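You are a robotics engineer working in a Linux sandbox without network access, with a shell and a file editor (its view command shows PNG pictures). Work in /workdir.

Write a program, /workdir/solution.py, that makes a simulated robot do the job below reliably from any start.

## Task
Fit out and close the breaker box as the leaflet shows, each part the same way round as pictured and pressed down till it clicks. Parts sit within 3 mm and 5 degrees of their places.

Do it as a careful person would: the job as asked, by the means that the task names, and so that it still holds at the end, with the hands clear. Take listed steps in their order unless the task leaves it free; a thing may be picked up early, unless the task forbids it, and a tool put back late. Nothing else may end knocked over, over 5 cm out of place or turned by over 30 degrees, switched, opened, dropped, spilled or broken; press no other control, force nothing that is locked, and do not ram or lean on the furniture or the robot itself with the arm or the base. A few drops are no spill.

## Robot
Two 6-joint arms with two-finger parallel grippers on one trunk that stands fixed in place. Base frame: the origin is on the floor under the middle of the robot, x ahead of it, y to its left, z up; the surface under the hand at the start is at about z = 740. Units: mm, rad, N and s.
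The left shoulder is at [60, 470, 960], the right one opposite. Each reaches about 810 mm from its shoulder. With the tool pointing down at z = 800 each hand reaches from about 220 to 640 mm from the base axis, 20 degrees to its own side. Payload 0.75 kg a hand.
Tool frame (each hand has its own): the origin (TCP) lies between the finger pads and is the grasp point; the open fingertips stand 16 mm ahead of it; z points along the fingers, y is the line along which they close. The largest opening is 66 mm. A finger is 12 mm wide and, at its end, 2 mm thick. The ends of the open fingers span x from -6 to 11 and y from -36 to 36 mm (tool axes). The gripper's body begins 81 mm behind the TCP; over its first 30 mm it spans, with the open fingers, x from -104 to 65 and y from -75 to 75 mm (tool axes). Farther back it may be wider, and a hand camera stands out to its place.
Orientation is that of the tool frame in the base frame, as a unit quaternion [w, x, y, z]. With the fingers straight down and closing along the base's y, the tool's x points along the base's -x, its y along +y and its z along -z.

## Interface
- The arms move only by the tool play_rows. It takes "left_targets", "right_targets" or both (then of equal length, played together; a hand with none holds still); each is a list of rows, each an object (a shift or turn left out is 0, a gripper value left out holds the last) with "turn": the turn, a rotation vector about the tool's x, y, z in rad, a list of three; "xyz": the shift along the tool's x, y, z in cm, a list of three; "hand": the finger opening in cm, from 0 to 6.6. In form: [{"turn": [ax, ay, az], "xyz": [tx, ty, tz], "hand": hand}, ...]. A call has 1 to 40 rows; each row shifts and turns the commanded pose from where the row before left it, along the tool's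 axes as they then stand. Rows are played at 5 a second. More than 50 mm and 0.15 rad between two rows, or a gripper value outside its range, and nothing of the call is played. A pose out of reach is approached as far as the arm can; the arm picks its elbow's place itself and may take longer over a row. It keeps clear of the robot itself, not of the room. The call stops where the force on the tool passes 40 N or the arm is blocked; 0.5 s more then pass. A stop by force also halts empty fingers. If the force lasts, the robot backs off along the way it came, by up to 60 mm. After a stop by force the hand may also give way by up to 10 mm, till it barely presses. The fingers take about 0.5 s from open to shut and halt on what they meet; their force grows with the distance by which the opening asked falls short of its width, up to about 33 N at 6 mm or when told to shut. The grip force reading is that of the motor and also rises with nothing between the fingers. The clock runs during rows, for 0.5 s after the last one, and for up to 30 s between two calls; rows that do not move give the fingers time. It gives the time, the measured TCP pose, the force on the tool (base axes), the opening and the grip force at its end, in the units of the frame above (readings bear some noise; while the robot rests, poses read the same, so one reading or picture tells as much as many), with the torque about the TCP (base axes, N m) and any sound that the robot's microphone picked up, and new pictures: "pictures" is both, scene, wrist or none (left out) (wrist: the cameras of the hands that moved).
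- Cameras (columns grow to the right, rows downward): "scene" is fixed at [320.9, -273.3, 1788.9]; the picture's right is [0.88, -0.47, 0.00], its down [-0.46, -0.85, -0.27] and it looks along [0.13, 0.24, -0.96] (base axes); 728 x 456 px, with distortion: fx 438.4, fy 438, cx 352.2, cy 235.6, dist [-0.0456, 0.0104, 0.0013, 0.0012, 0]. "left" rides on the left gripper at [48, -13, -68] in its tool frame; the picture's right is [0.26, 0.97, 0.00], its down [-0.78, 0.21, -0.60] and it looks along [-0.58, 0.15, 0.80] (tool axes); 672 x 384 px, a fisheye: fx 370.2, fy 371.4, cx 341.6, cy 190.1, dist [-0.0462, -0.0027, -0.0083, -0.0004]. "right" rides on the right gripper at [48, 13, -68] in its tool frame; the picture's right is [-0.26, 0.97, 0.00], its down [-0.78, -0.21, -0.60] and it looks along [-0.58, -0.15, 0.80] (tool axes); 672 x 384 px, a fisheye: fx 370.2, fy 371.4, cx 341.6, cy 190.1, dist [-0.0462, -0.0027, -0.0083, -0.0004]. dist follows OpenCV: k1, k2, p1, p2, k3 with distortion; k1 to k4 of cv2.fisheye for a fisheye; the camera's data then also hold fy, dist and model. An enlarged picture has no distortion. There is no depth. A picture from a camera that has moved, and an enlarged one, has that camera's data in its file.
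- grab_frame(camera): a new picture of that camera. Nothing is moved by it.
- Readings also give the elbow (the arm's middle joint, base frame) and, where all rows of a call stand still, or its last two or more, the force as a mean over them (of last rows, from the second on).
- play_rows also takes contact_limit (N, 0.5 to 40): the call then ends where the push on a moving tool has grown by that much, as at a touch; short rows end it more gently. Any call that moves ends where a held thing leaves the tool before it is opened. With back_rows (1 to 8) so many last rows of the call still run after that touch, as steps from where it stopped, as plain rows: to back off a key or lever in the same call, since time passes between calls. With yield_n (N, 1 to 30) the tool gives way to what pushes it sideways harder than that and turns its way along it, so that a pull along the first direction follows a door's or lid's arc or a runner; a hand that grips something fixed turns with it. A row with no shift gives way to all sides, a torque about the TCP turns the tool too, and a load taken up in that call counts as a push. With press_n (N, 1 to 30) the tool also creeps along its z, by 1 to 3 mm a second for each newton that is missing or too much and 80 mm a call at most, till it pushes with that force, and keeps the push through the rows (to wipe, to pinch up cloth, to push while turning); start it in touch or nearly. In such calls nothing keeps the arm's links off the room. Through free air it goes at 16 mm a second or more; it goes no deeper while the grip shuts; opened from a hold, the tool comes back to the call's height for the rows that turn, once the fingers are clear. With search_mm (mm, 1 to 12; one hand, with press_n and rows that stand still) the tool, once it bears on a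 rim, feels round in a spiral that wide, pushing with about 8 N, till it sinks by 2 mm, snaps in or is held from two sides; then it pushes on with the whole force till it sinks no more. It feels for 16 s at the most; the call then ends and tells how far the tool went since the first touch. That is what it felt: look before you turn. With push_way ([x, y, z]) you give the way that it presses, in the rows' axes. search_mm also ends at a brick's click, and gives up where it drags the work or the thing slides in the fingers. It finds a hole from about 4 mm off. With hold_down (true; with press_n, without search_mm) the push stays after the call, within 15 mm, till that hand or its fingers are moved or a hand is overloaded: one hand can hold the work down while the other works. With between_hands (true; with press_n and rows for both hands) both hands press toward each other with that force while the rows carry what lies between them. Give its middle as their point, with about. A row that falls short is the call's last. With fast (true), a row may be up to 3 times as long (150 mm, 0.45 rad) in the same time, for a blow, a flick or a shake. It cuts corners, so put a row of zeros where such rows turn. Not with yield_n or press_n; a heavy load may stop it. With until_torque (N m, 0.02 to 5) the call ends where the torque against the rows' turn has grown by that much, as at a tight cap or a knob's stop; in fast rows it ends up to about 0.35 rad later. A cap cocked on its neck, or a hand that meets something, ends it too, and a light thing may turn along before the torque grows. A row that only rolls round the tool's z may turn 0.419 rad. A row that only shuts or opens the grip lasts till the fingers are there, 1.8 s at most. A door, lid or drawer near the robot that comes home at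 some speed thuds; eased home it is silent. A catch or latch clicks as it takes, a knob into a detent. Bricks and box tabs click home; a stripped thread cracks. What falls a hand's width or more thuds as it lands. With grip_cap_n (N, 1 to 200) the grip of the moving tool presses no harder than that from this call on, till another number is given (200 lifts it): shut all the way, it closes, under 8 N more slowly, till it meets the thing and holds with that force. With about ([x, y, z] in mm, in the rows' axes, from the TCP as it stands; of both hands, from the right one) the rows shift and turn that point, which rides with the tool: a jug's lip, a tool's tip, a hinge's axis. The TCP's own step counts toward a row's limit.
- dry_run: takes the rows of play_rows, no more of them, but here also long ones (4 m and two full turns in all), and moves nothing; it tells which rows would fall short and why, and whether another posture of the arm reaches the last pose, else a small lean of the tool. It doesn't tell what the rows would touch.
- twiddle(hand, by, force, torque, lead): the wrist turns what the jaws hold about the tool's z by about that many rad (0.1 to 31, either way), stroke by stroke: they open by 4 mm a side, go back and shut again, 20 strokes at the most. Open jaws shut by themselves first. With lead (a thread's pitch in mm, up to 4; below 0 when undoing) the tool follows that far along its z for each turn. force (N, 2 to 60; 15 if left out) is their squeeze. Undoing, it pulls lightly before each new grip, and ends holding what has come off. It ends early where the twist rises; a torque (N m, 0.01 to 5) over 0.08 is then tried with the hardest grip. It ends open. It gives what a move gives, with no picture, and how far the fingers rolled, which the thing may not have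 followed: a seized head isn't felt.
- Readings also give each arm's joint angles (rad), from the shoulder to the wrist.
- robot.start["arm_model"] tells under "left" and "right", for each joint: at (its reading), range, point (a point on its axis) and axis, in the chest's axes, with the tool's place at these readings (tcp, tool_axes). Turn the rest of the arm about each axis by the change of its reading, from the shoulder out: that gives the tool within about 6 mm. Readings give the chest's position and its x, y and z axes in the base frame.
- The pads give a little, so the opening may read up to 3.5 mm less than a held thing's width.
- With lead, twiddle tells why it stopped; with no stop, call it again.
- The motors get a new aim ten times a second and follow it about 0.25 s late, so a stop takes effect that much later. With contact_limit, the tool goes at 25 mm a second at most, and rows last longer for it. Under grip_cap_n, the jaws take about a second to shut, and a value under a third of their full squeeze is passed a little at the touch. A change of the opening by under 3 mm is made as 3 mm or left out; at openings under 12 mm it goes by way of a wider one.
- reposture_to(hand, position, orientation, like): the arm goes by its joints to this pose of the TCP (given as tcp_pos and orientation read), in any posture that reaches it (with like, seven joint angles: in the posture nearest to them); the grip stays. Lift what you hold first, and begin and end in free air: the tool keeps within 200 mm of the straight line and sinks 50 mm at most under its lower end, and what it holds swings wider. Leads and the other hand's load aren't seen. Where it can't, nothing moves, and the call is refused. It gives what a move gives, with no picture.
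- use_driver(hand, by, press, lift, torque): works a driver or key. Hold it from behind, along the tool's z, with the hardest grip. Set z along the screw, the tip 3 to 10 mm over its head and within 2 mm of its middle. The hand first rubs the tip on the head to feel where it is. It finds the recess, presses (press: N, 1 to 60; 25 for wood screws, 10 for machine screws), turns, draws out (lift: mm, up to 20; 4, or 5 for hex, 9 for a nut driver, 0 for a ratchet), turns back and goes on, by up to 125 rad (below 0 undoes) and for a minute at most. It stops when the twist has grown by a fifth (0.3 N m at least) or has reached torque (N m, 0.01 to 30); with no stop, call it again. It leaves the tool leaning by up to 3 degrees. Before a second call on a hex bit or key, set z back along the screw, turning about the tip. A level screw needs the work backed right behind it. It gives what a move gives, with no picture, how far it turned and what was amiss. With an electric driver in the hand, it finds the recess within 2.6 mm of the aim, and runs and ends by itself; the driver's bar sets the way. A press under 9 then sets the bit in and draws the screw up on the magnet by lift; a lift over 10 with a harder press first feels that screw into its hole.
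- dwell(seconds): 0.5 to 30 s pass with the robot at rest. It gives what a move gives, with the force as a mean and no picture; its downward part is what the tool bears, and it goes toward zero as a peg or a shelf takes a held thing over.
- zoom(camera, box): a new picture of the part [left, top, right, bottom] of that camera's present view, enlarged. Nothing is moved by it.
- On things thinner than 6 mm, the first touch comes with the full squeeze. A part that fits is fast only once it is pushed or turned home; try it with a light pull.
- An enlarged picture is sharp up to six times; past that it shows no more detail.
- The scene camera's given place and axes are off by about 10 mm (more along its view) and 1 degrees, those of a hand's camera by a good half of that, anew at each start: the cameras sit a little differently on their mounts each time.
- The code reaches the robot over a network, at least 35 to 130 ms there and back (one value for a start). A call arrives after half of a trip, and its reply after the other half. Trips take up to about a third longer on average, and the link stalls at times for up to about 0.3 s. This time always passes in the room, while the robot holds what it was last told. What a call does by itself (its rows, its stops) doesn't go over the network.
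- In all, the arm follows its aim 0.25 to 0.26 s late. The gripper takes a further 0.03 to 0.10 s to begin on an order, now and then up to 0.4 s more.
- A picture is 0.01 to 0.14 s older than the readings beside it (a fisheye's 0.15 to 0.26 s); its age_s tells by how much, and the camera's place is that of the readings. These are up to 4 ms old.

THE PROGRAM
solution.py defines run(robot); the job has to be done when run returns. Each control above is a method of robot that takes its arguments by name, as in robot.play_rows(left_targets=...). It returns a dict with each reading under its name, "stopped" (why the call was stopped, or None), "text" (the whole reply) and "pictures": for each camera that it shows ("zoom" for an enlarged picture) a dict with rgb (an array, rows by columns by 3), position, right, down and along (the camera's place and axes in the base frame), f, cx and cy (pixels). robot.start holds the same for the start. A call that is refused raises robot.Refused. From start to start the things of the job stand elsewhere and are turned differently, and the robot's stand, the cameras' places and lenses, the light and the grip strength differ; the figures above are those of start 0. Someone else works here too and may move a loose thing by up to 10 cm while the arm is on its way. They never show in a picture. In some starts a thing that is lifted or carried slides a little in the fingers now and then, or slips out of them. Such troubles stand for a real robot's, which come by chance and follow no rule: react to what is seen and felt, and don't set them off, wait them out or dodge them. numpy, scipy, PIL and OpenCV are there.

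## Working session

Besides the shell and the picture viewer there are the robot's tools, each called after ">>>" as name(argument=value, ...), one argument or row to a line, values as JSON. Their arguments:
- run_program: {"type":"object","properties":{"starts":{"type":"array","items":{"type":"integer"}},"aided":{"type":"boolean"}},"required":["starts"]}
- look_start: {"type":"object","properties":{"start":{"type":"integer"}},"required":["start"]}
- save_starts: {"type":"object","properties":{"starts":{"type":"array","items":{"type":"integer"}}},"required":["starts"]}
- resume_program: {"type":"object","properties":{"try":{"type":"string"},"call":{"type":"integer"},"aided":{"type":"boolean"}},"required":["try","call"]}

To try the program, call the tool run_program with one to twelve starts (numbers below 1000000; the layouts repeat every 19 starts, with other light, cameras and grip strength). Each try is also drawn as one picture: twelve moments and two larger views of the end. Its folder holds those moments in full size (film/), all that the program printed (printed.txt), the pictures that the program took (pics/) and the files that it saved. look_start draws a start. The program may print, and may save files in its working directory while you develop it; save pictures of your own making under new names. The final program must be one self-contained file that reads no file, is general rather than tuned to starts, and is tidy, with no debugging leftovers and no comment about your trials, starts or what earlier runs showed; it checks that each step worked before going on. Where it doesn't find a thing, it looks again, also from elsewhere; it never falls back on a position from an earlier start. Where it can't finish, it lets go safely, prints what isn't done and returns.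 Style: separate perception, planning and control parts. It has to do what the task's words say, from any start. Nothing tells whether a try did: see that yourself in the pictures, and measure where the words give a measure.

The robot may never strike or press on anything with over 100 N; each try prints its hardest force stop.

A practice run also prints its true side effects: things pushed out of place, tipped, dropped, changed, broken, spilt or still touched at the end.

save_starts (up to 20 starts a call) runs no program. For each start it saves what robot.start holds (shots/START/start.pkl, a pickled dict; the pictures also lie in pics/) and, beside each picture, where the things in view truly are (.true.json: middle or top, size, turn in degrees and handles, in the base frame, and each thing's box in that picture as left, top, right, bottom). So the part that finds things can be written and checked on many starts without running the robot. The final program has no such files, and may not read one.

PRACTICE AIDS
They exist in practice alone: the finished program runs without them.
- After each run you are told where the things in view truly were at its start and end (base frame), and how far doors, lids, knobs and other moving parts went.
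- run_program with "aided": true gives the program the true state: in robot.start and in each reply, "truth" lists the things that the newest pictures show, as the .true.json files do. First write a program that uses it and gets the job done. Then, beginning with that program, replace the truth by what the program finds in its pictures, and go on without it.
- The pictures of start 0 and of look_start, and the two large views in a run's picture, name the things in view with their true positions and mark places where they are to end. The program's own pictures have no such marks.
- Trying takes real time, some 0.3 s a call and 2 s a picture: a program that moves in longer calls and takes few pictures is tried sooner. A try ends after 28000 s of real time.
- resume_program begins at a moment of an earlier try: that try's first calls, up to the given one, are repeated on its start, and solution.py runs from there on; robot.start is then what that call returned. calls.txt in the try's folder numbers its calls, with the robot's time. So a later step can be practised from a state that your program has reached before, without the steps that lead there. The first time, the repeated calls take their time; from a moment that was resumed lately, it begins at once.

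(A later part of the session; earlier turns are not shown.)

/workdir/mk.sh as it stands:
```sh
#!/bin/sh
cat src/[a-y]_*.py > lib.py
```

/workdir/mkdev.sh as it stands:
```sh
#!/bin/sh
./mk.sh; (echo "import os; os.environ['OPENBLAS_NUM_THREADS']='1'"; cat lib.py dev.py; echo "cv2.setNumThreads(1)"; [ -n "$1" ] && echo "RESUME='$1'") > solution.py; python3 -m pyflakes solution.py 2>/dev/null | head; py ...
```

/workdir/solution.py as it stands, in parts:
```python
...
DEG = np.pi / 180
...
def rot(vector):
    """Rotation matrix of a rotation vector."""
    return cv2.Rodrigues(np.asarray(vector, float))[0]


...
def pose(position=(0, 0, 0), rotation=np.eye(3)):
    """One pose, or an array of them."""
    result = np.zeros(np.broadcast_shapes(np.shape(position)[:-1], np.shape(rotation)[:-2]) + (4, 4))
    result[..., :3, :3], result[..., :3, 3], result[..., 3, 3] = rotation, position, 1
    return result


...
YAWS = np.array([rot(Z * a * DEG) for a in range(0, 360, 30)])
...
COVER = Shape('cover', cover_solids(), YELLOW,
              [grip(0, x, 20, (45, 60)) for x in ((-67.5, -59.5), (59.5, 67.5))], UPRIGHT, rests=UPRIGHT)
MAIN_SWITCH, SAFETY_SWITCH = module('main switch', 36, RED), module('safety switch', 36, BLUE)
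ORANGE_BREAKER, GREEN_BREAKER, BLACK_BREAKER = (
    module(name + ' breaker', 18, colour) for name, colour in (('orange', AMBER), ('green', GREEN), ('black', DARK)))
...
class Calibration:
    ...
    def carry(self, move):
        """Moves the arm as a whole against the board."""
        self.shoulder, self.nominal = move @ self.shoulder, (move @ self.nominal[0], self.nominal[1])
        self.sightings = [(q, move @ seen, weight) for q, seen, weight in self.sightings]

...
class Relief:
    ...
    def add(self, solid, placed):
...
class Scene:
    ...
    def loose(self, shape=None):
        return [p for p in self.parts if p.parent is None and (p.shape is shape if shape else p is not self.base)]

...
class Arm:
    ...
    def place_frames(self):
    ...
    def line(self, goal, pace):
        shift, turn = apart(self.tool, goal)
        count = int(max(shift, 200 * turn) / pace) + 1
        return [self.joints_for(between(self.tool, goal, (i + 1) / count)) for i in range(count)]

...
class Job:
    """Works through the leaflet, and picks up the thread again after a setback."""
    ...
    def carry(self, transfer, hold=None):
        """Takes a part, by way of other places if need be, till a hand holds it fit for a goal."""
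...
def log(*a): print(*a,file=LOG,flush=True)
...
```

View /workdir/tmp/m.png

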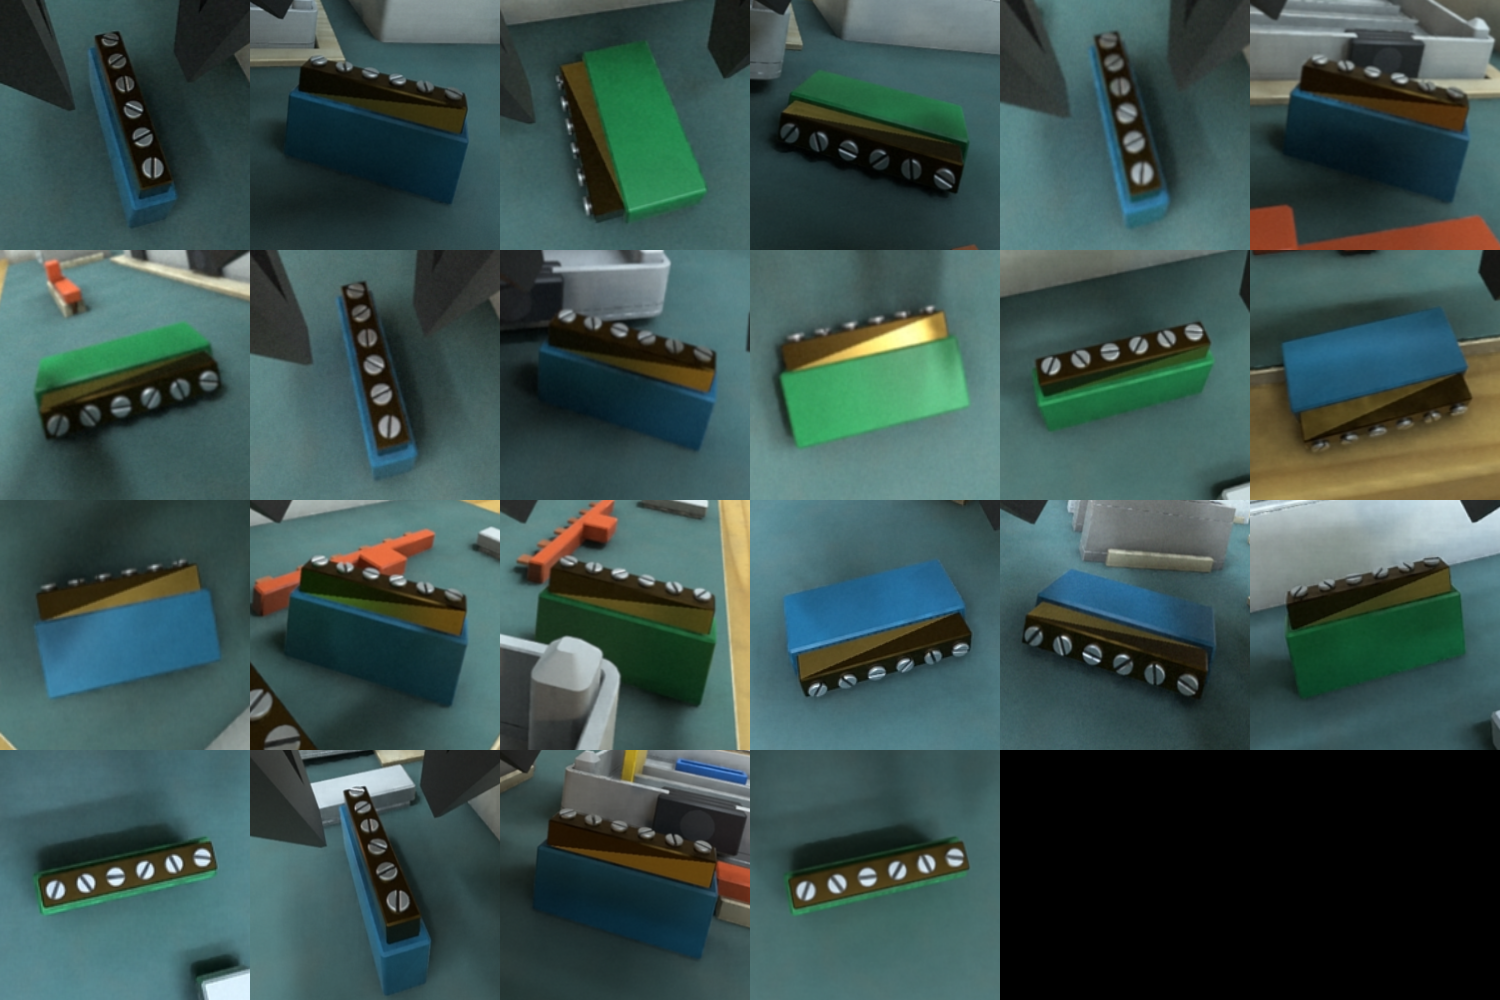

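```bash
cd /workdir && ls runs/051_start198 | grep -vE "^(s0|s1|v0|v1|job)"; ls runs/051_start198/film | head -30; ls runs/051_start198/pics | tail -4; for r in runs/051* runs/050* runs/045* runs/044*; do echo -n "$(basename $r) "; grep "base?" $r/log.txt | tail -1 | cut -c1-120; done; sed -n '/===== .* nest/,$p' runs/051_start198/log.txt | cut -c1-160
```

```text
calls.txt
film
film.png
joints.txt
log.txt
pics
printed.txt
solution.py
00_0s.png
01_50s.png
02_116s.png
03_186s.png
04_266s.png
05_424s.png
06_584s.png
07_889s.png
08_1048s.png
09_1225s.png
10_1513s.png
11_1727s.png
986_zoom.json
986_zoom.png
990_zoom.json
990_zoom.png
051_start198 1139   base? 0.56 0.53 [ 1.3 -0.5  0. ] <base [57. -2. 19.] t0> v1139
051_start203 1099   base? 0.42 0.40 [-0.5 -0.7 -0. ] <base [56. -1. 19.] t0> v1099
051_start204 939   base? 0.50 0.47 [0.4 0.  0. ] <base [55. -0. 19.] t0/0 err [-0.3 -0.   0.2] dy-0> v939
051_start205 1152   base? 0.43 0.40 [ 0.5 -0.1  0. ] <base [56. -1. 20.] t0> v1152
051_start206 1242   base? 0.55 0.52 [ 0.8 -0.  -0. ] <base [57. -1. 19.] t0> v1242
051_start207 1144   base? 0.61 0.56 [ 0.8 -0.6  0. ] <base [57. -1. 19.] t0> v1144
051_start208 1290   base? 0.53 0.49 [ 0.4  0.5 -0. ] <base [56.  0. 19.] t0> v1290
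051_start209 1210   base? 0.49 0.45 [ 0.2  0.8 -0. ] <base [54.  2. 19.] t0/0 err [-0.1 -0.1  0. ] dy0> v1210
051_start210 1115   base? 0.56 0.54 [ 0.1 -0.3  0. ] <base [56. -1. 19.] t0> v1115
051_start211 856   base? 0.54 0.51 [ 0.6 -0.2  0. ] <base [54. -1. 20.] t0/0 err [0.  0.5 0.5] dy-0> v856
050_start191 1131   base? 0.55 0.52 [ 0.5 -0.3  0. ] <base [57. -1. 19.] t0> v1131
050_start194 847   base? 0.54 0.49 [ 0.8 -0.5  0. ] <base [54.  1. 20.] t0/0 err [0.3 0.1 1. ] dy-0> v847
050_start195 1213   base? 0.55 0.51 [0.3 0.2 0. ] <base [56. -0. 19.] t0> v1213
050_start196 956   base? 0.45 0.42 [ 0.9 -2.   0. ] <base [55. -2. 20.] t1/0 err [0.4 0.2 0.5] dy-0> v956
050_start197 783   base? 0.50 0.47 [-0.1  0.6 -0. ] <base [55.  1. 20.] t0/0 err [0.2 0.  0.7] dy0> v783
050_start198 1823   base? 0.50 0.47 [-0.  -0.1  0. ] <base [56. -1. 20.] t1> v1823
050_start199 1341   base? 0.50 0.48 [-0.   0.2 -0. ] <base [56. -1. 19.] t0> v1341
050_start200 913   base? 0.49 0.45 [ 0.3 -0.5  0. ] <base [56. -1. 20.] t0> v913
050_start201 1235   base? 0.56 0.52 [0.4 0.2 0. ] <base [57. -1. 19.] t0> v1235
050_start202 1328   base? 0.51 0.49 [ 0.6  0.5 -0. ] <base [57.  2. 19.] t0> v1328
045_start1027 1195   base? 0.41 0.40 [-0.  -0.6 -0. ] <base [56. -2. 19.] t0> v1195
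045_start1044 1129   base? 0.47 0.45 [ 0.4 -0.3  0. ] <base [56. -1. 20.] t1> v1129
045_start1106 790   base? 0.42 0.39 [ 1.2 -0.7  0. ] <base [56.  1. 20.] t0/0 err [-0.3  0.   0.6] dy0> v790
045_start1139 1179   base? 0.43 0.41 [ 0.1 -0.4 -0. ] <base [56. -1. 19.] t0> v1179
045_start159 1181   base? 0.46 0.44 [ 0.1 -0.7  0. ] <base [54. -1. 20.] t1/0 err [-0.6 -0.7  0.8] dy0> v1181
045_start181 992   base? 0.51 0.47 [ 0.3 -0.  -0. ] <base [56. -1. 19.] t0> v992
045_start182 1230   base? 0.55 0.52 [0.7 0.1 0. ] <base [57. -1. 19.] t0> v1230
045_start183 1297   base? 0.50 0.46 [ 0.3  0.  -0. ] <base [56.  1. 19.] t0> v1297
044_start159 1390   base? 0.61 0.57 [0.9 0.3 0. ] <base [57.  1. 19.] t0> v1390
044_start172 1365   base? 0.55 0.51 [-0.5  0.7  0. ] <base [55. -0. 19.] t0> v1365
044_start173 903   base? 0.50 0.46 [0.2 0.6 0. ] <base [56.  1. 19.] t1/0 err [-0.   0.2  0.3] dy0> v903
044_start174 1041   base? 0.52 0.48 [ 0.8 -0.2 -0.1] <base [56.  1. 19.] t0/0 err [-0.3 -0.2  0.3] dy-0> v1041
044_start175 787   base? 0.52 0.48 [ 0.6 -0.4 -0.1] <base [55.  1. 19.] t0/0 err [ 0.1 -0.1  0.5] dy-0> v787
044_start176 1053   base? 0.57 0.52 [ 0.3 -0.2 -0. ] <base [56. -1. 19.] t0> v1053
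044_start177 752   base? 0.54 0.50 [ 1.2 -0.9 -0. ] <base [55. -1. 20.] t1/0 err [-0.   0.2  0.6] dy0> v752
044_start178 742   base? 0.54 0.51 [0.  0.3 0. ] <base [55. -1. 20.] t0/0 err [-0.4  0.2  0.6] dy0> v742
044_start179 1283   base? 0.51 0.47 [0.7 0.3 0. ] <base [57. -1. 19.] t0> v1283
044_start180 1299   base? 0.51 0.48 [0.1 0.4 0.1] <base [56. -1. 19.] t0> v1299
1110 ===== t=1661 real=1732 cpu=86 mem=271 nest
1111   base? 0.56 0.53 [-0.3  0.2  0.1] <base [-52.   1.  25.] t3/3 err [0.4 0.1 1.4] dy0> v1111
1114 travel right [0.2 0.6 2.5] reach 371.89
1117 travel left [-0.2  0.3 -0.3] reach 451.52
1119 glance left 0.50 887 [-0.2 -0.2  0.3] base [-52.6   1.7   6.4] [ 0.3  3.2 -0.9]
1121   lower 5.44 [-1.1 -0.2  6.1] [-4.8  3.9  3.6]
1122   lower 2.72 [-0.8  0.1  2.5] [-5.4  3.4  3.5]
1123   lower 0.00 [-0.8 -0.1  0.4] [-6.2  4.6  3.5]
1123 at grasp [-0.8 -0.1  0.4] [-6.2  4.6  3.5]
1124 gripped 8.00 7.40 [-0.5 -0.4  0.6]
1126   haul [0. 0. 0.] [-12.3  -1.6  -0.7] [-29.6  18.4   9.9] 7.60
1127   haul [4.  1.  0.4] [-6.4 -1.3 -1.1] [-23.6  15.3   7.4] 7.40
1128   haul [7.9 1.8 1.1] [-2.3 -1.2 -3.5] [-16.    8.8   3.9] 7.40
1129   haul [9.2 2.5 3.2] [-2.3 -1.2 -3.5] [-20.1   9.8   3.2] 7.40
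1130   haul [10.6  3.2  5.3] [-1.3 -1.3 -2.5] [-19.    9.6   1.4] 7.40
1131   haul [11.4  4.   6.8] [-0.6 -2.2 -2. ] [-17.6   9.6   0.4] 7.40
1132   haul [11.7  5.3  8. ] [ 1.5 -2.1  1.5] [ 5.3 -3.7 -9.4] 7.40
1133   haul [10.8  6.6  7.1] [ 0.9 -1.5  0.1] [-22.7   9.3  -1.1] 7.40
1138 glance left 0.57 813 [-1.1  0.3  0.2] base [56.1 -1.1  0.1] [ 0.1  0.4 -0.1]
1138   dragged <base [56. -1. 19.] t0> v1138
1139   base? 0.56 0.53 [ 1.3 -0.5  0. ] <base [57. -2. 19.] t0> v1139
1142 travel left [-1.7 -0.9  0.6] reach 374.51
END {'play_rows': array([ 867. , 1528.4]), 'reposture_to': array([82. , 50.4]), 'zoom': array([193. , 126.7])}
```

```bash
cd /workdir && cat > tmp/hook.py <<'EOF'

START=int(os.getcwd().split('start')[-1]); real_line=Job.do_line; DONE=set(); real_face=face_mark
def do_line(s,line):
    sc=s.scene
    if line not in DONE:
        DONE.add(line)
        if START in(212,213,214,215) and line[0].mark!=line[0].material:
            for p in sc.loose(line[0]):
                if p not in DONE: DONE.add(p); p.local=p.local@pose(rotation=YAWS[6]); log('HOOK reversed',p.shape.name)
        if START in(216,217) and len(DONE) in(4,8,13):
            mv=pose(np.array([(5,-4,0),(-4,-5,0),(3,6,0)][(len(DONE)-4)//4]),rot(Z*0.5*DEG)); sc.camera.parent.local=mv@sc.camera.parent.local
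            for a in sc.arms: a.model.carry(mv); a.place_frames()
            log('HOOK board')
    real_line(s,line)
Job.do_line=do_line
def face_mark(part,evidences):
    if START in(214,215) and part.parent is None and part.shape in(SAFETY_SWITCH,ORANGE_BREAKER,COVER): return False
    return real_face(part,evidences)
EOF
./mkdev.sh && cat tmp/hook.py >> solution.py
```

```text
(no output)
```

>>> run_program(
  starts=[212,213,214,215,216,217,218,219,220,221],
  aided=true,
)

```text
start 212: the program ran to its end; ended at 1729 s after 1160 calls; force stops 1, the hardest at 40 N; side effects: none; picture: runs/052_start212/film.png
truly, at the start (base frame, mm): neutral bar middle [321.0, -77.0, 750.0], turned -88.0 degrees; earth bar middle [430.0, -330.0, 763.0], turned -90.0 degrees; cable entry middle [368.0, -215.0, 757.0], turned -90.0 degrees; cable entry middle [424.0, -183.0, 755.0], turned 176.0 degrees; red-lever main switch middle [660.0, 320.0, 764.0], turned 0.0 degrees; blue-lever safety switch middle [667.0, 135.0, 763.0], turned 0.0 degrees; orange-lever breaker middle [425.0, 250.0, 783.0], turned -90.0 degrees; black-lever breaker middle [425.0, 350.0, 783.0], turned -90.0 degrees; black-lever breaker middle [425.0, 200.0, 783.0], turned -90.0 degrees; green-lever breaker middle [425.0, 300.0, 783.0], turned -90.0 degrees; green-lever breaker middle [425.0, 150.0, 783.0], turned -90.0 degrees; comb busbar middle [378.0, -30.0, 763.0], turned -90.0 degrees; front cover middle [560.0, -310.0, 778.0], turned -90.0 degrees; blanking plate middle [368.0, -355.0, 754.0], turned -90.0 degrees; blanking plate middle [428.0, -417.0, 754.0], turned -123.0 degrees; breaker box board middle [490.0, -30.0, 748.0], turned -90.0 degrees
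truly, at the end (base frame, mm): neutral bar middle [604.0, 19.0, 766.0], turned 90.0 degrees; earth bar middle [604.0, -77.0, 766.0], turned 90.0 degrees; cable entry middle [470.0, 31.0, 763.0], turned -90.0 degrees; cable entry middle [470.0, -89.0, 763.0], turned 90.0 degrees; red-lever main switch middle [546.0, 52.0, 790.0], turned -90.0 degrees; blue-lever safety switch middle [546.0, 16.0, 790.0], turned -90.0 degrees; orange-lever breaker middle [546.0, -11.0, 790.0], turned -90.0 degrees; black-lever breaker middle [546.0, -29.0, 790.0], turned -90.0 degrees; black-lever breaker middle [546.0, -47.0, 790.0], turned -91.0 degrees; green-lever breaker middle [546.0, -65.0, 790.0], turned -91.0 degrees; green-lever breaker middle [546.0, -83.0, 790.0], turned -90.0 degrees; comb busbar middle [511.0, -38.0, 799.0], turned -90.0 degrees; front cover middle [546.0, -29.0, 802.0], turned -90.0 degrees; blanking plate middle [546.0, -119.0, 820.0], turned 90.0 degrees; blanking plate middle [546.0, -101.0, 820.0], turned 90.0 degrees; brown carton left bottom flap middle [383.0, -925.0, 748.0], turned to 0.0 degrees (shut 90.0, open 0.0)
truly, parts that move: brown carton left bottom flap turns from 90 (shut) to 0 (open) degrees: 0 at the start, 0 to 0 on the way, 0 at the end
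The breaker box is fitted out and closed.

start 213: the program ran to its end; ended at 1357 s after 885 calls; force stops 0; side effects: none; picture: runs/052_start213/film.png
truly, at the start (base frame, mm): neutral bar middle [380.0, -135.0, 763.0], turned -90.0 degrees; earth bar middle [380.0, -230.0, 763.0], turned -90.0 degrees; cable entry middle [318.0, -115.0, 757.0], turned -90.0 degrees; cable entry middle [318.0, -180.0, 757.0], turned -90.0 degrees; red-lever main switch middle [589.0, 411.0, 766.0], turned -14.0 degrees; blue-lever safety switch middle [580.0, 299.0, 766.0], turned 47.0 degrees; orange-lever breaker middle [375.0, 350.0, 783.0], turned -90.0 degrees; black-lever breaker middle [375.0, 450.0, 783.0], turned -90.0 degrees; black-lever breaker middle [375.0, 300.0, 783.0], turned -90.0 degrees; green-lever breaker middle [375.0, 400.0, 783.0], turned -90.0 degrees; green-lever breaker middle [375.0, 250.0, 783.0], turned -90.0 degrees; comb busbar middle [328.0, 70.0, 763.0], turned -90.0 degrees; front cover middle [567.0, -268.0, 776.0], turned -95.0 degrees; blanking plate middle [318.0, -255.0, 754.0], turned -90.0 degrees; blanking plate middle [289.0, -330.0, 754.0], turned -15.0 degrees; breaker box board middle [440.0, 70.0, 748.0], turned -90.0 degrees
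truly, at the end (base frame, mm): neutral bar middle [554.0, 117.0, 766.0], turned 90.0 degrees; earth bar middle [554.0, 21.0, 766.0], turned 89.0 degrees; cable entry middle [420.0, 129.0, 763.0], turned 90.0 degrees; cable entry middle [420.0, 9.0, 763.0], turned 90.0 degrees; red-lever main switch middle [496.0, 150.0, 790.0], turned -90.0 degrees; blue-lever safety switch middle [496.0, 114.0, 790.0], turned -90.0 degrees; orange-lever breaker middle [496.0, 87.0, 790.0], turned -90.0 degrees; black-lever breaker middle [496.0, 51.0, 790.0], turned -90.0 degrees; black-lever breaker middle [496.0, 69.0, 790.0], turned -90.0 degrees; green-lever breaker middle [496.0, 33.0, 789.0], turned -90.0 degrees; green-lever breaker middle [496.0, 15.0, 790.0], turned -90.0 degrees; comb busbar middle [461.0, 60.0, 799.0], turned -90.0 degrees; front cover middle [496.0, 69.0, 802.0], turned -90.0 degrees; blanking plate middle [496.0, -21.0, 820.0], turned 90.0 degrees; blanking plate middle [496.0, -3.0, 820.0], turned -90.0 degrees; brown carton left bottom flap middle [333.0, -825.0, 748.0], turned to 0.0 degrees (shut 90.0, open 0.0)
truly, parts that move: brown carton left bottom flap turns from 90 (shut) to 0 (open) degrees: 0 at the start, 0 to 0 on the way, 0 at the end
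Setback: the left arm was stopped: stopped in row 25 (left hand): the held thing left the tool; the commanded pose is now the measured one
The breaker box is fitted out and closed.

start 214: the program ran to its end; ended at 1892 s after 1196 calls; force stops 1, the hardest at 40 N; side effects: none; picture: runs/052_start214/film.png
truly, at the start (base frame, mm): neutral bar middle [480.0, -185.0, 763.0], turned -90.0 degrees; earth bar middle [491.0, -258.0, 754.0], turned -167.0 degrees; cable entry middle [418.0, -165.0, 757.0], turned -90.0 degrees; cable entry middle [368.0, -146.0, 752.0], turned 56.0 degrees; red-lever main switch middle [615.0, 365.0, 783.0], turned -90.0 degrees; blue-lever safety switch middle [712.0, 250.0, 764.0], turned 5.0 degrees; orange-lever breaker middle [475.0, 300.0, 783.0], turned -90.0 degrees; black-lever breaker middle [475.0, 400.0, 783.0], turned -90.0 degrees; black-lever breaker middle [475.0, 250.0, 783.0], turned -90.0 degrees; green-lever breaker middle [475.0, 350.0, 783.0], turned -90.0 degrees; green-lever breaker middle [475.0, 200.0, 783.0], turned -90.0 degrees; comb busbar middle [428.0, 20.0, 763.0], turned -90.0 degrees; front cover middle [610.0, -260.0, 778.0], turned -90.0 degrees; blanking plate middle [418.0, -305.0, 754.0], turned -90.0 degrees; blanking plate middle [369.0, -374.0, 751.0], turned 58.0 degrees; breaker box board middle [540.0, 20.0, 748.0], turned -90.0 degrees
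truly, at the end (base frame, mm): neutral bar middle [654.0, 67.0, 766.0], turned -89.0 degrees; earth bar middle [654.0, -29.0, 766.0], turned 91.0 degrees; cable entry middle [520.0, 79.0, 763.0], turned -90.0 degrees; cable entry middle [520.0, -41.0, 763.0], turned -90.0 degrees; red-lever main switch middle [596.0, 100.0, 790.0], turned -90.0 degrees; blue-lever safety switch middle [596.0, 64.0, 789.0], turned -90.0 degrees; orange-lever breaker middle [596.0, 37.0, 790.0], turned -90.0 degrees; black-lever breaker middle [596.0, 19.0, 789.0], turned -91.0 degrees; black-lever breaker middle [596.0, 1.0, 789.0], turned -91.0 degrees; green-lever breaker middle [596.0, -17.0, 790.0], turned -91.0 degrees; green-lever breaker middle [596.0, -35.0, 790.0], turned -91.0 degrees; comb busbar middle [561.0, 10.0, 799.0], turned -90.0 degrees; front cover middle [596.0, 19.0, 802.0], turned -90.0 degrees; blanking plate middle [596.0, -53.0, 820.0], turned 90.0 degrees; blanking plate middle [596.0, -71.0, 820.0], turned -90.0 degrees; brown carton left bottom flap middle [433.0, -875.0, 748.0], turned to 0.0 degrees (shut 90.0, open 0.0)
truly, parts that move: brown carton left bottom flap turns from 90 (shut) to 0 (open) degrees: 0 at the start, 0 to 0 on the way, 0 at the end
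The breaker box is fitted out and closed.

start 215: the program ran to its end; ended at 1315 s after 879 calls; force stops 0; side effects: none; picture: runs/052_start215/film.png
truly, at the start (base frame, mm): neutral bar middle [380.0, -135.0, 763.0], turned -90.0 degrees; earth bar middle [380.0, -230.0, 763.0], turned -90.0 degrees; cable entry middle [318.0, -115.0, 757.0], turned -90.0 degrees; cable entry middle [318.0, -180.0, 757.0], turned -90.0 degrees; red-lever main switch middle [515.0, 415.0, 783.0], turned -90.0 degrees; blue-lever safety switch middle [578.0, 324.0, 766.0], turned -8.0 degrees; orange-lever breaker middle [375.0, 350.0, 783.0], turned -90.0 degrees; black-lever breaker middle [375.0, 450.0, 783.0], turned -90.0 degrees; black-lever breaker middle [375.0, 300.0, 783.0], turned -90.0 degrees; green-lever breaker middle [375.0, 400.0, 783.0], turned -90.0 degrees; green-lever breaker middle [375.0, 250.0, 783.0], turned -90.0 degrees; comb busbar middle [328.0, 70.0, 763.0], turned -90.0 degrees; front cover middle [510.0, -210.0, 778.0], turned -90.0 degrees; blanking plate middle [318.0, -255.0, 754.0], turned -90.0 degrees; blanking plate middle [306.0, -337.0, 754.0], turned -123.0 degrees; breaker box board middle [440.0, 70.0, 748.0], turned -90.0 degrees
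truly, at the end (base frame, mm): neutral bar middle [554.0, 117.0, 766.0], turned -90.0 degrees; cable entry middle [419.0, 129.0, 763.0], turned -90.0 degrees; cable entry middle [420.0, 9.0, 763.0], turned -90.0 degrees; red-lever main switch middle [496.0, 150.0, 790.0], turned -90.0 degrees; blue-lever safety switch middle [496.0, 114.0, 790.0], turned -90.0 degrees; orange-lever breaker middle [496.0, 87.0, 790.0], turned -90.0 degrees; black-lever breaker middle [496.0, 69.0, 790.0], turned -90.0 degrees; black-lever breaker middle [496.0, 51.0, 789.0], turned -90.0 degrees; green-lever breaker middle [496.0, 33.0, 789.0], turned -90.0 degrees; green-lever breaker middle [496.0, 15.0, 790.0], turned -90.0 degrees; comb busbar middle [460.0, 60.0, 799.0], turned -90.0 degrees; front cover middle [496.0, 69.0, 802.0], turned -90.0 degrees; blanking plate middle [496.0, -21.0, 820.0], turned 90.0 degrees; blanking plate middle [496.0, -3.0, 820.0], turned 90.0 degrees; brown carton left bottom flap middle [333.0, -825.0, 748.0], turned to 0.0 degrees (shut 90.0, open 0.0); brown carton front bottom flap middle [329.0, -860.0, 742.0], turned to 0.0 degrees (shut 90.0, open 0.0)
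truly, parts that move: brown carton left bottom flap turns from 90 (shut) to 0 (open) degrees: 0 at the start, 0 to 0 on the way, 0 at the end; brown carton front bottom flap turns from 90 (shut) to 0 (open) degrees: 0 at the start, 0 to 0 on the way, 0 at the end
Setback: the cable entry is not where it was
Setback: the left arm was stopped: stopped in row 1 (left hand): the held thing left the tool; the commanded pose is now the measured one
The breaker box is fitted out and closed.

start 216: the program ran to its end; ended at 1580 s after 1153 calls; force stops 0; side effects: none; picture: runs/052_start216/film.png
truly, at the start (base frame, mm): neutral bar middle [380.0, -285.0, 763.0], turned -90.0 degrees; earth bar middle [380.0, -380.0, 763.0], turned -90.0 degrees; cable entry middle [318.0, -265.0, 757.0], turned -90.0 degrees; cable entry middle [318.0, -330.0, 757.0], turned -90.0 degrees; red-lever main switch middle [542.0, 244.0, 786.0], turned -32.0 degrees; blue-lever safety switch middle [583.0, 131.0, 766.0], turned 35.0 degrees; orange-lever breaker middle [375.0, 200.0, 783.0], turned -90.0 degrees; black-lever breaker middle [375.0, 300.0, 783.0], turned -90.0 degrees; black-lever breaker middle [375.0, 150.0, 783.0], turned -90.0 degrees; green-lever breaker middle [375.0, 250.0, 783.0], turned -90.0 degrees; green-lever breaker middle [375.0, 100.0, 783.0], turned -90.0 degrees; comb busbar middle [329.0, -80.0, 763.0], turned -90.0 degrees; front cover middle [510.0, -360.0, 778.0], turned -90.0 degrees; blanking plate middle [318.0, -405.0, 754.0], turned -90.0 degrees; blanking plate middle [342.0, -496.0, 752.0], turned -61.0 degrees; breaker box board middle [440.0, -80.0, 748.0], turned -90.0 degrees
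truly, at the end (base frame, mm): neutral bar middle [556.0, -32.0, 766.0], turned -91.0 degrees; earth bar middle [556.0, -128.0, 766.0], turned 89.0 degrees; cable entry middle [422.0, -18.0, 763.0], turned -90.0 degrees; cable entry middle [421.0, -138.0, 763.0], turned -91.0 degrees; red-lever main switch middle [499.0, 2.0, 789.0], turned -90.0 degrees; blue-lever safety switch middle [498.0, -34.0, 790.0], turned -91.0 degrees; orange-lever breaker middle [498.0, -61.0, 790.0], turned -91.0 degrees; black-lever breaker middle [498.0, -97.0, 790.0], turned -91.0 degrees; black-lever breaker middle [498.0, -79.0, 790.0], turned -92.0 degrees; green-lever breaker middle [497.0, -133.0, 790.0], turned -91.0 degrees; green-lever breaker middle [498.0, -115.0, 789.0], turned -91.0 degrees; comb busbar middle [462.0, -88.0, 799.0], turned -91.0 degrees; front cover middle [498.0, -79.0, 802.0], turned -91.0 degrees; blanking plate middle [497.0, -151.0, 820.0], turned 90.0 degrees; blanking plate middle [497.0, -169.0, 820.0], turned -90.0 degrees; red tape gun middle [454.0, -781.0, 769.0], turned 10.0 degrees
Setback: the cable entry is not where it was
Setback: the base does not go where it should
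Setback: the left arm was stopped: stopped in row 1 (left hand): the held thing left the tool; the commanded pose is now the measured one
Setback: the base does not go where it should
Setback: the blanking plate does not go home
The breaker box is fitted out and closed.

start 217: the program ran to its end; ended at 1836 s after 1335 calls; force stops 1, the hardest at 40 N; side effects: none; picture: runs/052_start217/film.png
truly, at the start (base frame, mm): neutral bar middle [480.0, -135.0, 763.0], turned -90.0 degrees; earth bar middle [480.0, -230.0, 763.0], turned -90.0 degrees; cable entry middle [393.0, -86.0, 755.0], turned 0.0 degrees; cable entry middle [364.0, -27.0, 750.0], turned -66.0 degrees; red-lever main switch middle [686.0, 355.0, 766.0], turned -38.0 degrees; blue-lever safety switch middle [709.0, 270.0, 764.0], turned 0.0 degrees; orange-lever breaker middle [475.0, 350.0, 783.0], turned -90.0 degrees; black-lever breaker middle [475.0, 450.0, 783.0], turned -90.0 degrees; black-lever breaker middle [475.0, 300.0, 783.0], turned -90.0 degrees; green-lever breaker middle [475.0, 400.0, 783.0], turned -90.0 degrees; green-lever breaker middle [475.0, 250.0, 783.0], turned -90.0 degrees; comb busbar middle [428.0, 70.0, 763.0], turned -90.0 degrees; front cover middle [610.0, -210.0, 778.0], turned -90.0 degrees; blanking plate middle [418.0, -255.0, 754.0], turned -90.0 degrees; blanking plate middle [400.0, -361.0, 749.0], turned 91.0 degrees; breaker box board middle [540.0, 70.0, 748.0], turned -90.0 degrees
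truly, at the end (base frame, mm): neutral bar middle [663.0, 111.0, 766.0], turned -89.0 degrees; earth bar middle [664.0, 15.0, 766.0], turned -89.0 degrees; cable entry middle [528.0, 121.0, 763.0], turned 90.0 degrees; cable entry middle [530.0, 1.0, 763.0], turned 90.0 degrees; red-lever main switch middle [700.0, 366.0, 766.0], turned 21.0 degrees; blue-lever safety switch middle [716.0, 266.0, 764.0], turned 1.0 degrees; orange-lever breaker middle [480.0, 342.0, 783.0], turned -89.0 degrees; black-lever breaker middle [478.0, 442.0, 783.0], turned -89.0 degrees; black-lever breaker middle [548.0, 408.0, 783.0], turned 1.0 degrees; green-lever breaker middle [479.0, 392.0, 783.0], turned -89.0 degrees; green-lever breaker middle [481.0, 242.0, 783.0], turned -89.0 degrees; comb busbar middle [442.0, -178.0, 754.0], turned 60.0 degrees; front cover middle [623.0, -218.0, 778.0], turned -89.0 degrees; blanking plate middle [431.0, -263.0, 754.0], turned -89.0 degrees; blanking plate middle [400.0, -361.0, 749.0], turned 91.0 degrees; brown carton left bottom flap middle [433.0, -825.0, 748.0], turned to 0.0 degrees (shut 90.0, open 0.0)
truly, parts that move: brown carton left bottom flap turns from 90 (shut) to 0 (open) degrees: 0 at the start, 0 to 0 on the way, 0 at the end
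Setback: the fingers were held up
Setback: the main switch is not where it was
Setback: the main switch had to be pushed free
Setback: the main switch does not click
Setback: the fingers did not take hold as planned
Setback: the fingers did not take hold as planned
Setback: the main switch does not click
Setback: the fingers did not take hold as planned
Setback: the fingers did not take hold as planned
Setback: the main switch does not click
Setback: the fingers did not take hold as planned
Giving up: too many setbacks.
Setback: the fingers did not take hold as planned
Not done: fitting the main switch, fitting the safety switch, fitting the orange breaker, fitting the black breaker, fitting the black breaker, fitting the green breaker, fitting the green breaker, fitting the busbar, fitting the cover, fitting the blanking plate, fitting the blanking plate

start 218: the program ran to its end; ended at 2167 s after 1305 calls; force stops 1, the hardest at 40 N; side effects: none; picture: runs/052_start218/film.png
truly, at the start (base frame, mm): neutral bar middle [466.0, -137.0, 754.0], turned -16.0 degrees; earth bar middle [480.0, -280.0, 763.0], turned -90.0 degrees; cable entry middle [367.0, -78.0, 747.0], turned 84.0 degrees; cable entry middle [410.0, -253.0, 755.0], turned 151.0 degrees; red-lever main switch middle [689.0, 369.0, 766.0], turned -9.0 degrees; blue-lever safety switch middle [683.0, 236.0, 766.0], turned -12.0 degrees; orange-lever breaker middle [475.0, 300.0, 783.0], turned -90.0 degrees; black-lever breaker middle [475.0, 400.0, 783.0], turned -90.0 degrees; black-lever breaker middle [475.0, 250.0, 783.0], turned -90.0 degrees; green-lever breaker middle [475.0, 350.0, 783.0], turned -90.0 degrees; green-lever breaker middle [475.0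, 200.0, 783.0], turned -90.0 degrees; comb busbar middle [428.0, 20.0, 763.0], turned -90.0 degrees; front cover middle [668.0, -272.0, 778.0], turned -95.0 degrees; blanking plate middle [418.0, -305.0, 754.0], turned -90.0 degrees; blanking plate middle [407.0, -401.0, 751.0], turned -147.0 degrees; breaker box board middle [540.0, 20.0, 748.0], turned -90.0 degrees
truly, at the end (base frame, mm): neutral bar middle [654.0, 67.0, 766.0], turned -90.0 degrees; earth bar middle [654.0, -29.0, 766.0], turned -90.0 degrees; cable entry middle [520.0, -41.0, 763.0], turned -90.0 degrees; cable entry middle [520.0, 79.0, 763.0], turned 90.0 degrees; red-lever main switch middle [596.0, 100.0, 790.0], turned -90.0 degrees; blue-lever safety switch middle [596.0, 64.0, 790.0], turned -90.0 degrees; orange-lever breaker middle [596.0, 37.0, 790.0], turned -90.0 degrees; black-lever breaker middle [596.0, 1.0, 790.0], turned -90.0 degrees; black-lever breaker middle [596.0, 19.0, 790.0], turned -90.0 degrees; green-lever breaker middle [596.0, -35.0, 790.0], turned -90.0 degrees; green-lever breaker middle [596.0, -17.0, 789.0], turned -90.0 degrees; comb busbar middle [561.0, 10.0, 799.0], turned -89.0 degrees; front cover middle [596.0, 19.0, 802.0], turned -90.0 degrees; blanking plate middle [596.0, -53.0, 820.0], turned 90.0 degrees; blanking plate middle [596.0, -71.0, 820.0], turned 90.0 degrees; brown carton left bottom flap middle [433.0, -875.0, 748.0], turned to 0.0 degrees (shut 90.0, open 0.0)
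truly, parts that move: brown carton left bottom flap turns from 90 (shut) to 0 (open) degrees: 0 at the start, 0 to 0 on the way, 0 at the end
The breaker box is fitted out and closed.

start 219: the program ran to its end; ended at 1323 s after 880 calls; force stops 1, the hardest at 40 N; side effects: none; picture: runs/052_start219/film.png
truly, at the start (base frame, mm): neutral bar middle [430.0, -185.0, 763.0], turned -90.0 degrees; earth bar middle [430.0, -280.0, 763.0], turned -90.0 degrees; cable entry middle [368.0, -165.0, 757.0], turned -90.0 degrees; cable entry middle [368.0, -230.0, 757.0], turned -90.0 degrees; red-lever main switch middle [627.0, 381.0, 766.0], turned 55.0 degrees; blue-lever safety switch middle [571.0, 207.0, 786.0], turned 21.0 degrees; orange-lever breaker middle [425.0, 300.0, 783.0], turned -90.0 degrees; black-lever breaker middle [425.0, 400.0, 783.0], turned -90.0 degrees; black-lever breaker middle [425.0, 250.0, 783.0], turned -90.0 degrees; green-lever breaker middle [425.0, 350.0, 783.0], turned -90.0 degrees; green-lever breaker middle [425.0, 200.0, 783.0], turned -90.0 degrees; comb busbar middle [379.0, 20.0, 763.0], turned -90.0 degrees; front cover middle [560.0, -260.0, 778.0], turned -90.0 degrees; blanking plate middle [368.0, -305.0, 754.0], turned -90.0 degrees; blanking plate middle [348.0, -384.0, 754.0], turned -105.0 degrees; breaker box board middle [490.0, 20.0, 748.0], turned -90.0 degrees
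truly, at the end (base frame, mm): neutral bar middle [604.0, 67.0, 766.0], turned -90.0 degrees; cable entry middle [469.0, 79.0, 763.0], turned -89.0 degrees; cable entry middle [469.0, -41.0, 763.0], turned 90.0 degrees; red-lever main switch middle [546.0, 100.0, 790.0], turned -90.0 degrees; blue-lever safety switch middle [546.0, 64.0, 790.0], turned -90.0 degrees; orange-lever breaker middle [546.0, 37.0, 790.0], turned -90.0 degrees; black-lever breaker middle [546.0, 1.0, 790.0], turned -90.0 degrees; black-lever breaker middle [546.0, 19.0, 790.0], turned -90.0 degrees; green-lever breaker middle [546.0, -17.0, 790.0], turned -90.0 degrees; green-lever breaker middle [546.0, -35.0, 790.0], turned -90.0 degrees; comb busbar middle [510.0, 10.0, 799.0], turned -90.0 degrees; front cover middle [546.0, 19.0, 802.0], turned -90.0 degrees; blanking plate middle [546.0, -53.0, 820.0], turned 90.0 degrees; blanking plate middle [546.0, -71.0, 820.0], turned 90.0 degrees; brown carton left bottom flap middle [383.0, -875.0, 748.0], turned to 0.0 degrees (shut 90.0, open 0.0); brown carton front bottom flap middle [379.0, -910.0, 742.0], turned to 0.0 degrees (shut 90.0, open 0.0)
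truly, parts that move: brown carton left bottom flap turns from 90 (shut) to 0 (open) degrees: 0 at the start, 0 to 0 on the way, 0 at the end; brown carton front bottom flap turns from 90 (shut) to 0 (open) degrees: 0 at the start, 0 to 0 on the way, 0 at the end
The breaker box is fitted out and closed.

start 220: the program ran to its end; ended at 1816 s after 1160 calls; force stops 1, the hardest at 40 N; side effects: none; picture: runs/052_start220/film.png
truly, at the start (base frame, mm): neutral bar middle [480.0, -185.0, 763.0], turned -90.0 degrees; earth bar middle [472.0, -238.0, 754.0], turned -177.0 degrees; cable entry middle [401.0, -36.0, 755.0], turned -86.0 degrees; cable entry middle [409.0, -153.0, 755.0], turned 166.0 degrees; red-lever main switch middle [615.0, 365.0, 783.0], turned -90.0 degrees; blue-lever safety switch middle [701.0, 363.0, 766.0], turned -6.0 degrees; orange-lever breaker middle [475.0, 300.0, 783.0], turned -90.0 degrees; black-lever breaker middle [475.0, 400.0, 783.0], turned -90.0 degrees; black-lever breaker middle [475.0, 250.0, 783.0], turned -90.0 degrees; green-lever breaker middle [475.0, 350.0, 783.0], turned -90.0 degrees; green-lever breaker middle [475.0, 200.0, 783.0], turned -90.0 degrees; comb busbar middle [428.0, 20.0, 763.0], turned -90.0 degrees; front cover middle [610.0, -260.0, 778.0], turned -90.0 degrees; blanking plate middle [418.0, -305.0, 754.0], turned -90.0 degrees; blanking plate middle [440.0, -372.0, 754.0], turned -9.0 degrees; breaker box board middle [540.0, 20.0, 748.0], turned -90.0 degrees
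truly, at the end (base frame, mm): neutral bar middle [654.0, 67.0, 766.0], turned -90.0 degrees; earth bar middle [654.0, -29.0, 766.0], turned 91.0 degrees; cable entry middle [520.0, -41.0, 763.0], turned 90.0 degrees; cable entry middle [520.0, 79.0, 763.0], turned 89.0 degrees; red-lever main switch middle [596.0, 100.0, 790.0], turned -90.0 degrees; blue-lever safety switch middle [596.0, 65.0, 789.0], turned -90.0 degrees; orange-lever breaker middle [596.0, 38.0, 789.0], turned -90.0 degrees; black-lever breaker middle [596.0, 19.0, 790.0], turned -91.0 degrees; black-lever breaker middle [596.0, 1.0, 789.0], turned -90.0 degrees; green-lever breaker middle [596.0, -35.0, 790.0], turned -90.0 degrees; green-lever breaker middle [596.0, -17.0, 790.0], turned -90.0 degrees; comb busbar middle [561.0, 10.0, 799.0], turned -89.0 degrees; front cover middle [596.0, 19.0, 802.0], turned -90.0 degrees; blanking plate middle [596.0, -71.0, 820.0], turned 90.0 degrees; blanking plate middle [596.0, -53.0, 820.0], turned -90.0 degrees; brown carton left bottom flap middle [433.0, -875.0, 748.0], turned to 0.0 degrees (shut 90.0, open 0.0)
truly, parts that move: brown carton left bottom flap turns from 90 (shut) to 0 (open) degrees: 0 at the start, 0 to 0 on the way, 0 at the end
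The breaker box is fitted out and closed.

start 221: the program ran to its end; ended at 2020 s after 1312 calls; force stops 1, the hardest at 40 N; side effects: none; picture: runs/052_start221/film.png
truly, at the start (base frame, mm): neutral bar middle [480.0, -235.0, 763.0], turned -90.0 degrees; earth bar middle [480.0, -330.0, 763.0], turned -90.0 degrees; cable entry middle [475.0, -77.0, 755.0], turned -164.0 degrees; cable entry middle [366.0, -152.0, 747.0], turned 88.0 degrees; red-lever main switch middle [698.0, 287.0, 766.0], turned 0.0 degrees; blue-lever safety switch middle [701.0, 197.0, 766.0], turned 0.0 degrees; orange-lever breaker middle [475.0, 250.0, 783.0], turned -90.0 degrees; black-lever breaker middle [475.0, 350.0, 783.0], turned -90.0 degrees; black-lever breaker middle [475.0, 200.0, 783.0], turned -90.0 degrees; green-lever breaker middle [475.0, 300.0, 783.0], turned -90.0 degrees; green-lever breaker middle [475.0, 150.0, 783.0], turned -90.0 degrees; comb busbar middle [428.0, -30.0, 763.0], turned -90.0 degrees; front cover middle [610.0, -310.0, 778.0], turned -90.0 degrees; blanking plate middle [418.0, -355.0, 754.0], turned -90.0 degrees; blanking plate middle [395.0, -453.0, 751.0], turned -6.0 degrees; breaker box board middle [540.0, -30.0, 748.0], turned -90.0 degrees
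truly, at the end (base frame, mm): cable entry middle [520.0, -89.0, 763.0], turned 90.0 degrees; cable entry middle [519.0, 31.0, 763.0], turned -90.0 degrees; red-lever main switch middle [596.0, 52.0, 790.0], turned -89.0 degrees; blue-lever safety switch middle [596.0, 16.0, 789.0], turned -90.0 degrees; orange-lever breaker middle [596.0, -11.0, 789.0], turned -90.0 degrees; black-lever breaker middle [596.0, -47.0, 790.0], turned -91.0 degrees; black-lever breaker middle [596.0, -29.0, 789.0], turned -90.0 degrees; green-lever breaker middle [596.0, -65.0, 790.0], turned -91.0 degrees; green-lever breaker middle [596.0, -83.0, 790.0], turned -91.0 degrees; comb busbar middle [561.0, -38.0, 799.0], turned -90.0 degrees; front cover middle [596.0, -29.0, 802.0], turned -90.0 degrees; blanking plate middle [596.0, -101.0, 820.0], turned 90.0 degrees; blanking plate middle [596.0, -119.0, 820.0], turned -90.0 degrees
truly, parts that move: brown carton left bottom flap turns from 90 (shut) to 0 (open) degrees: 0 at the start, 0 to 0 on the way, 0 at the end
Setback: the main switch had to be pushed free
The breaker box is fitted out and closed.
```

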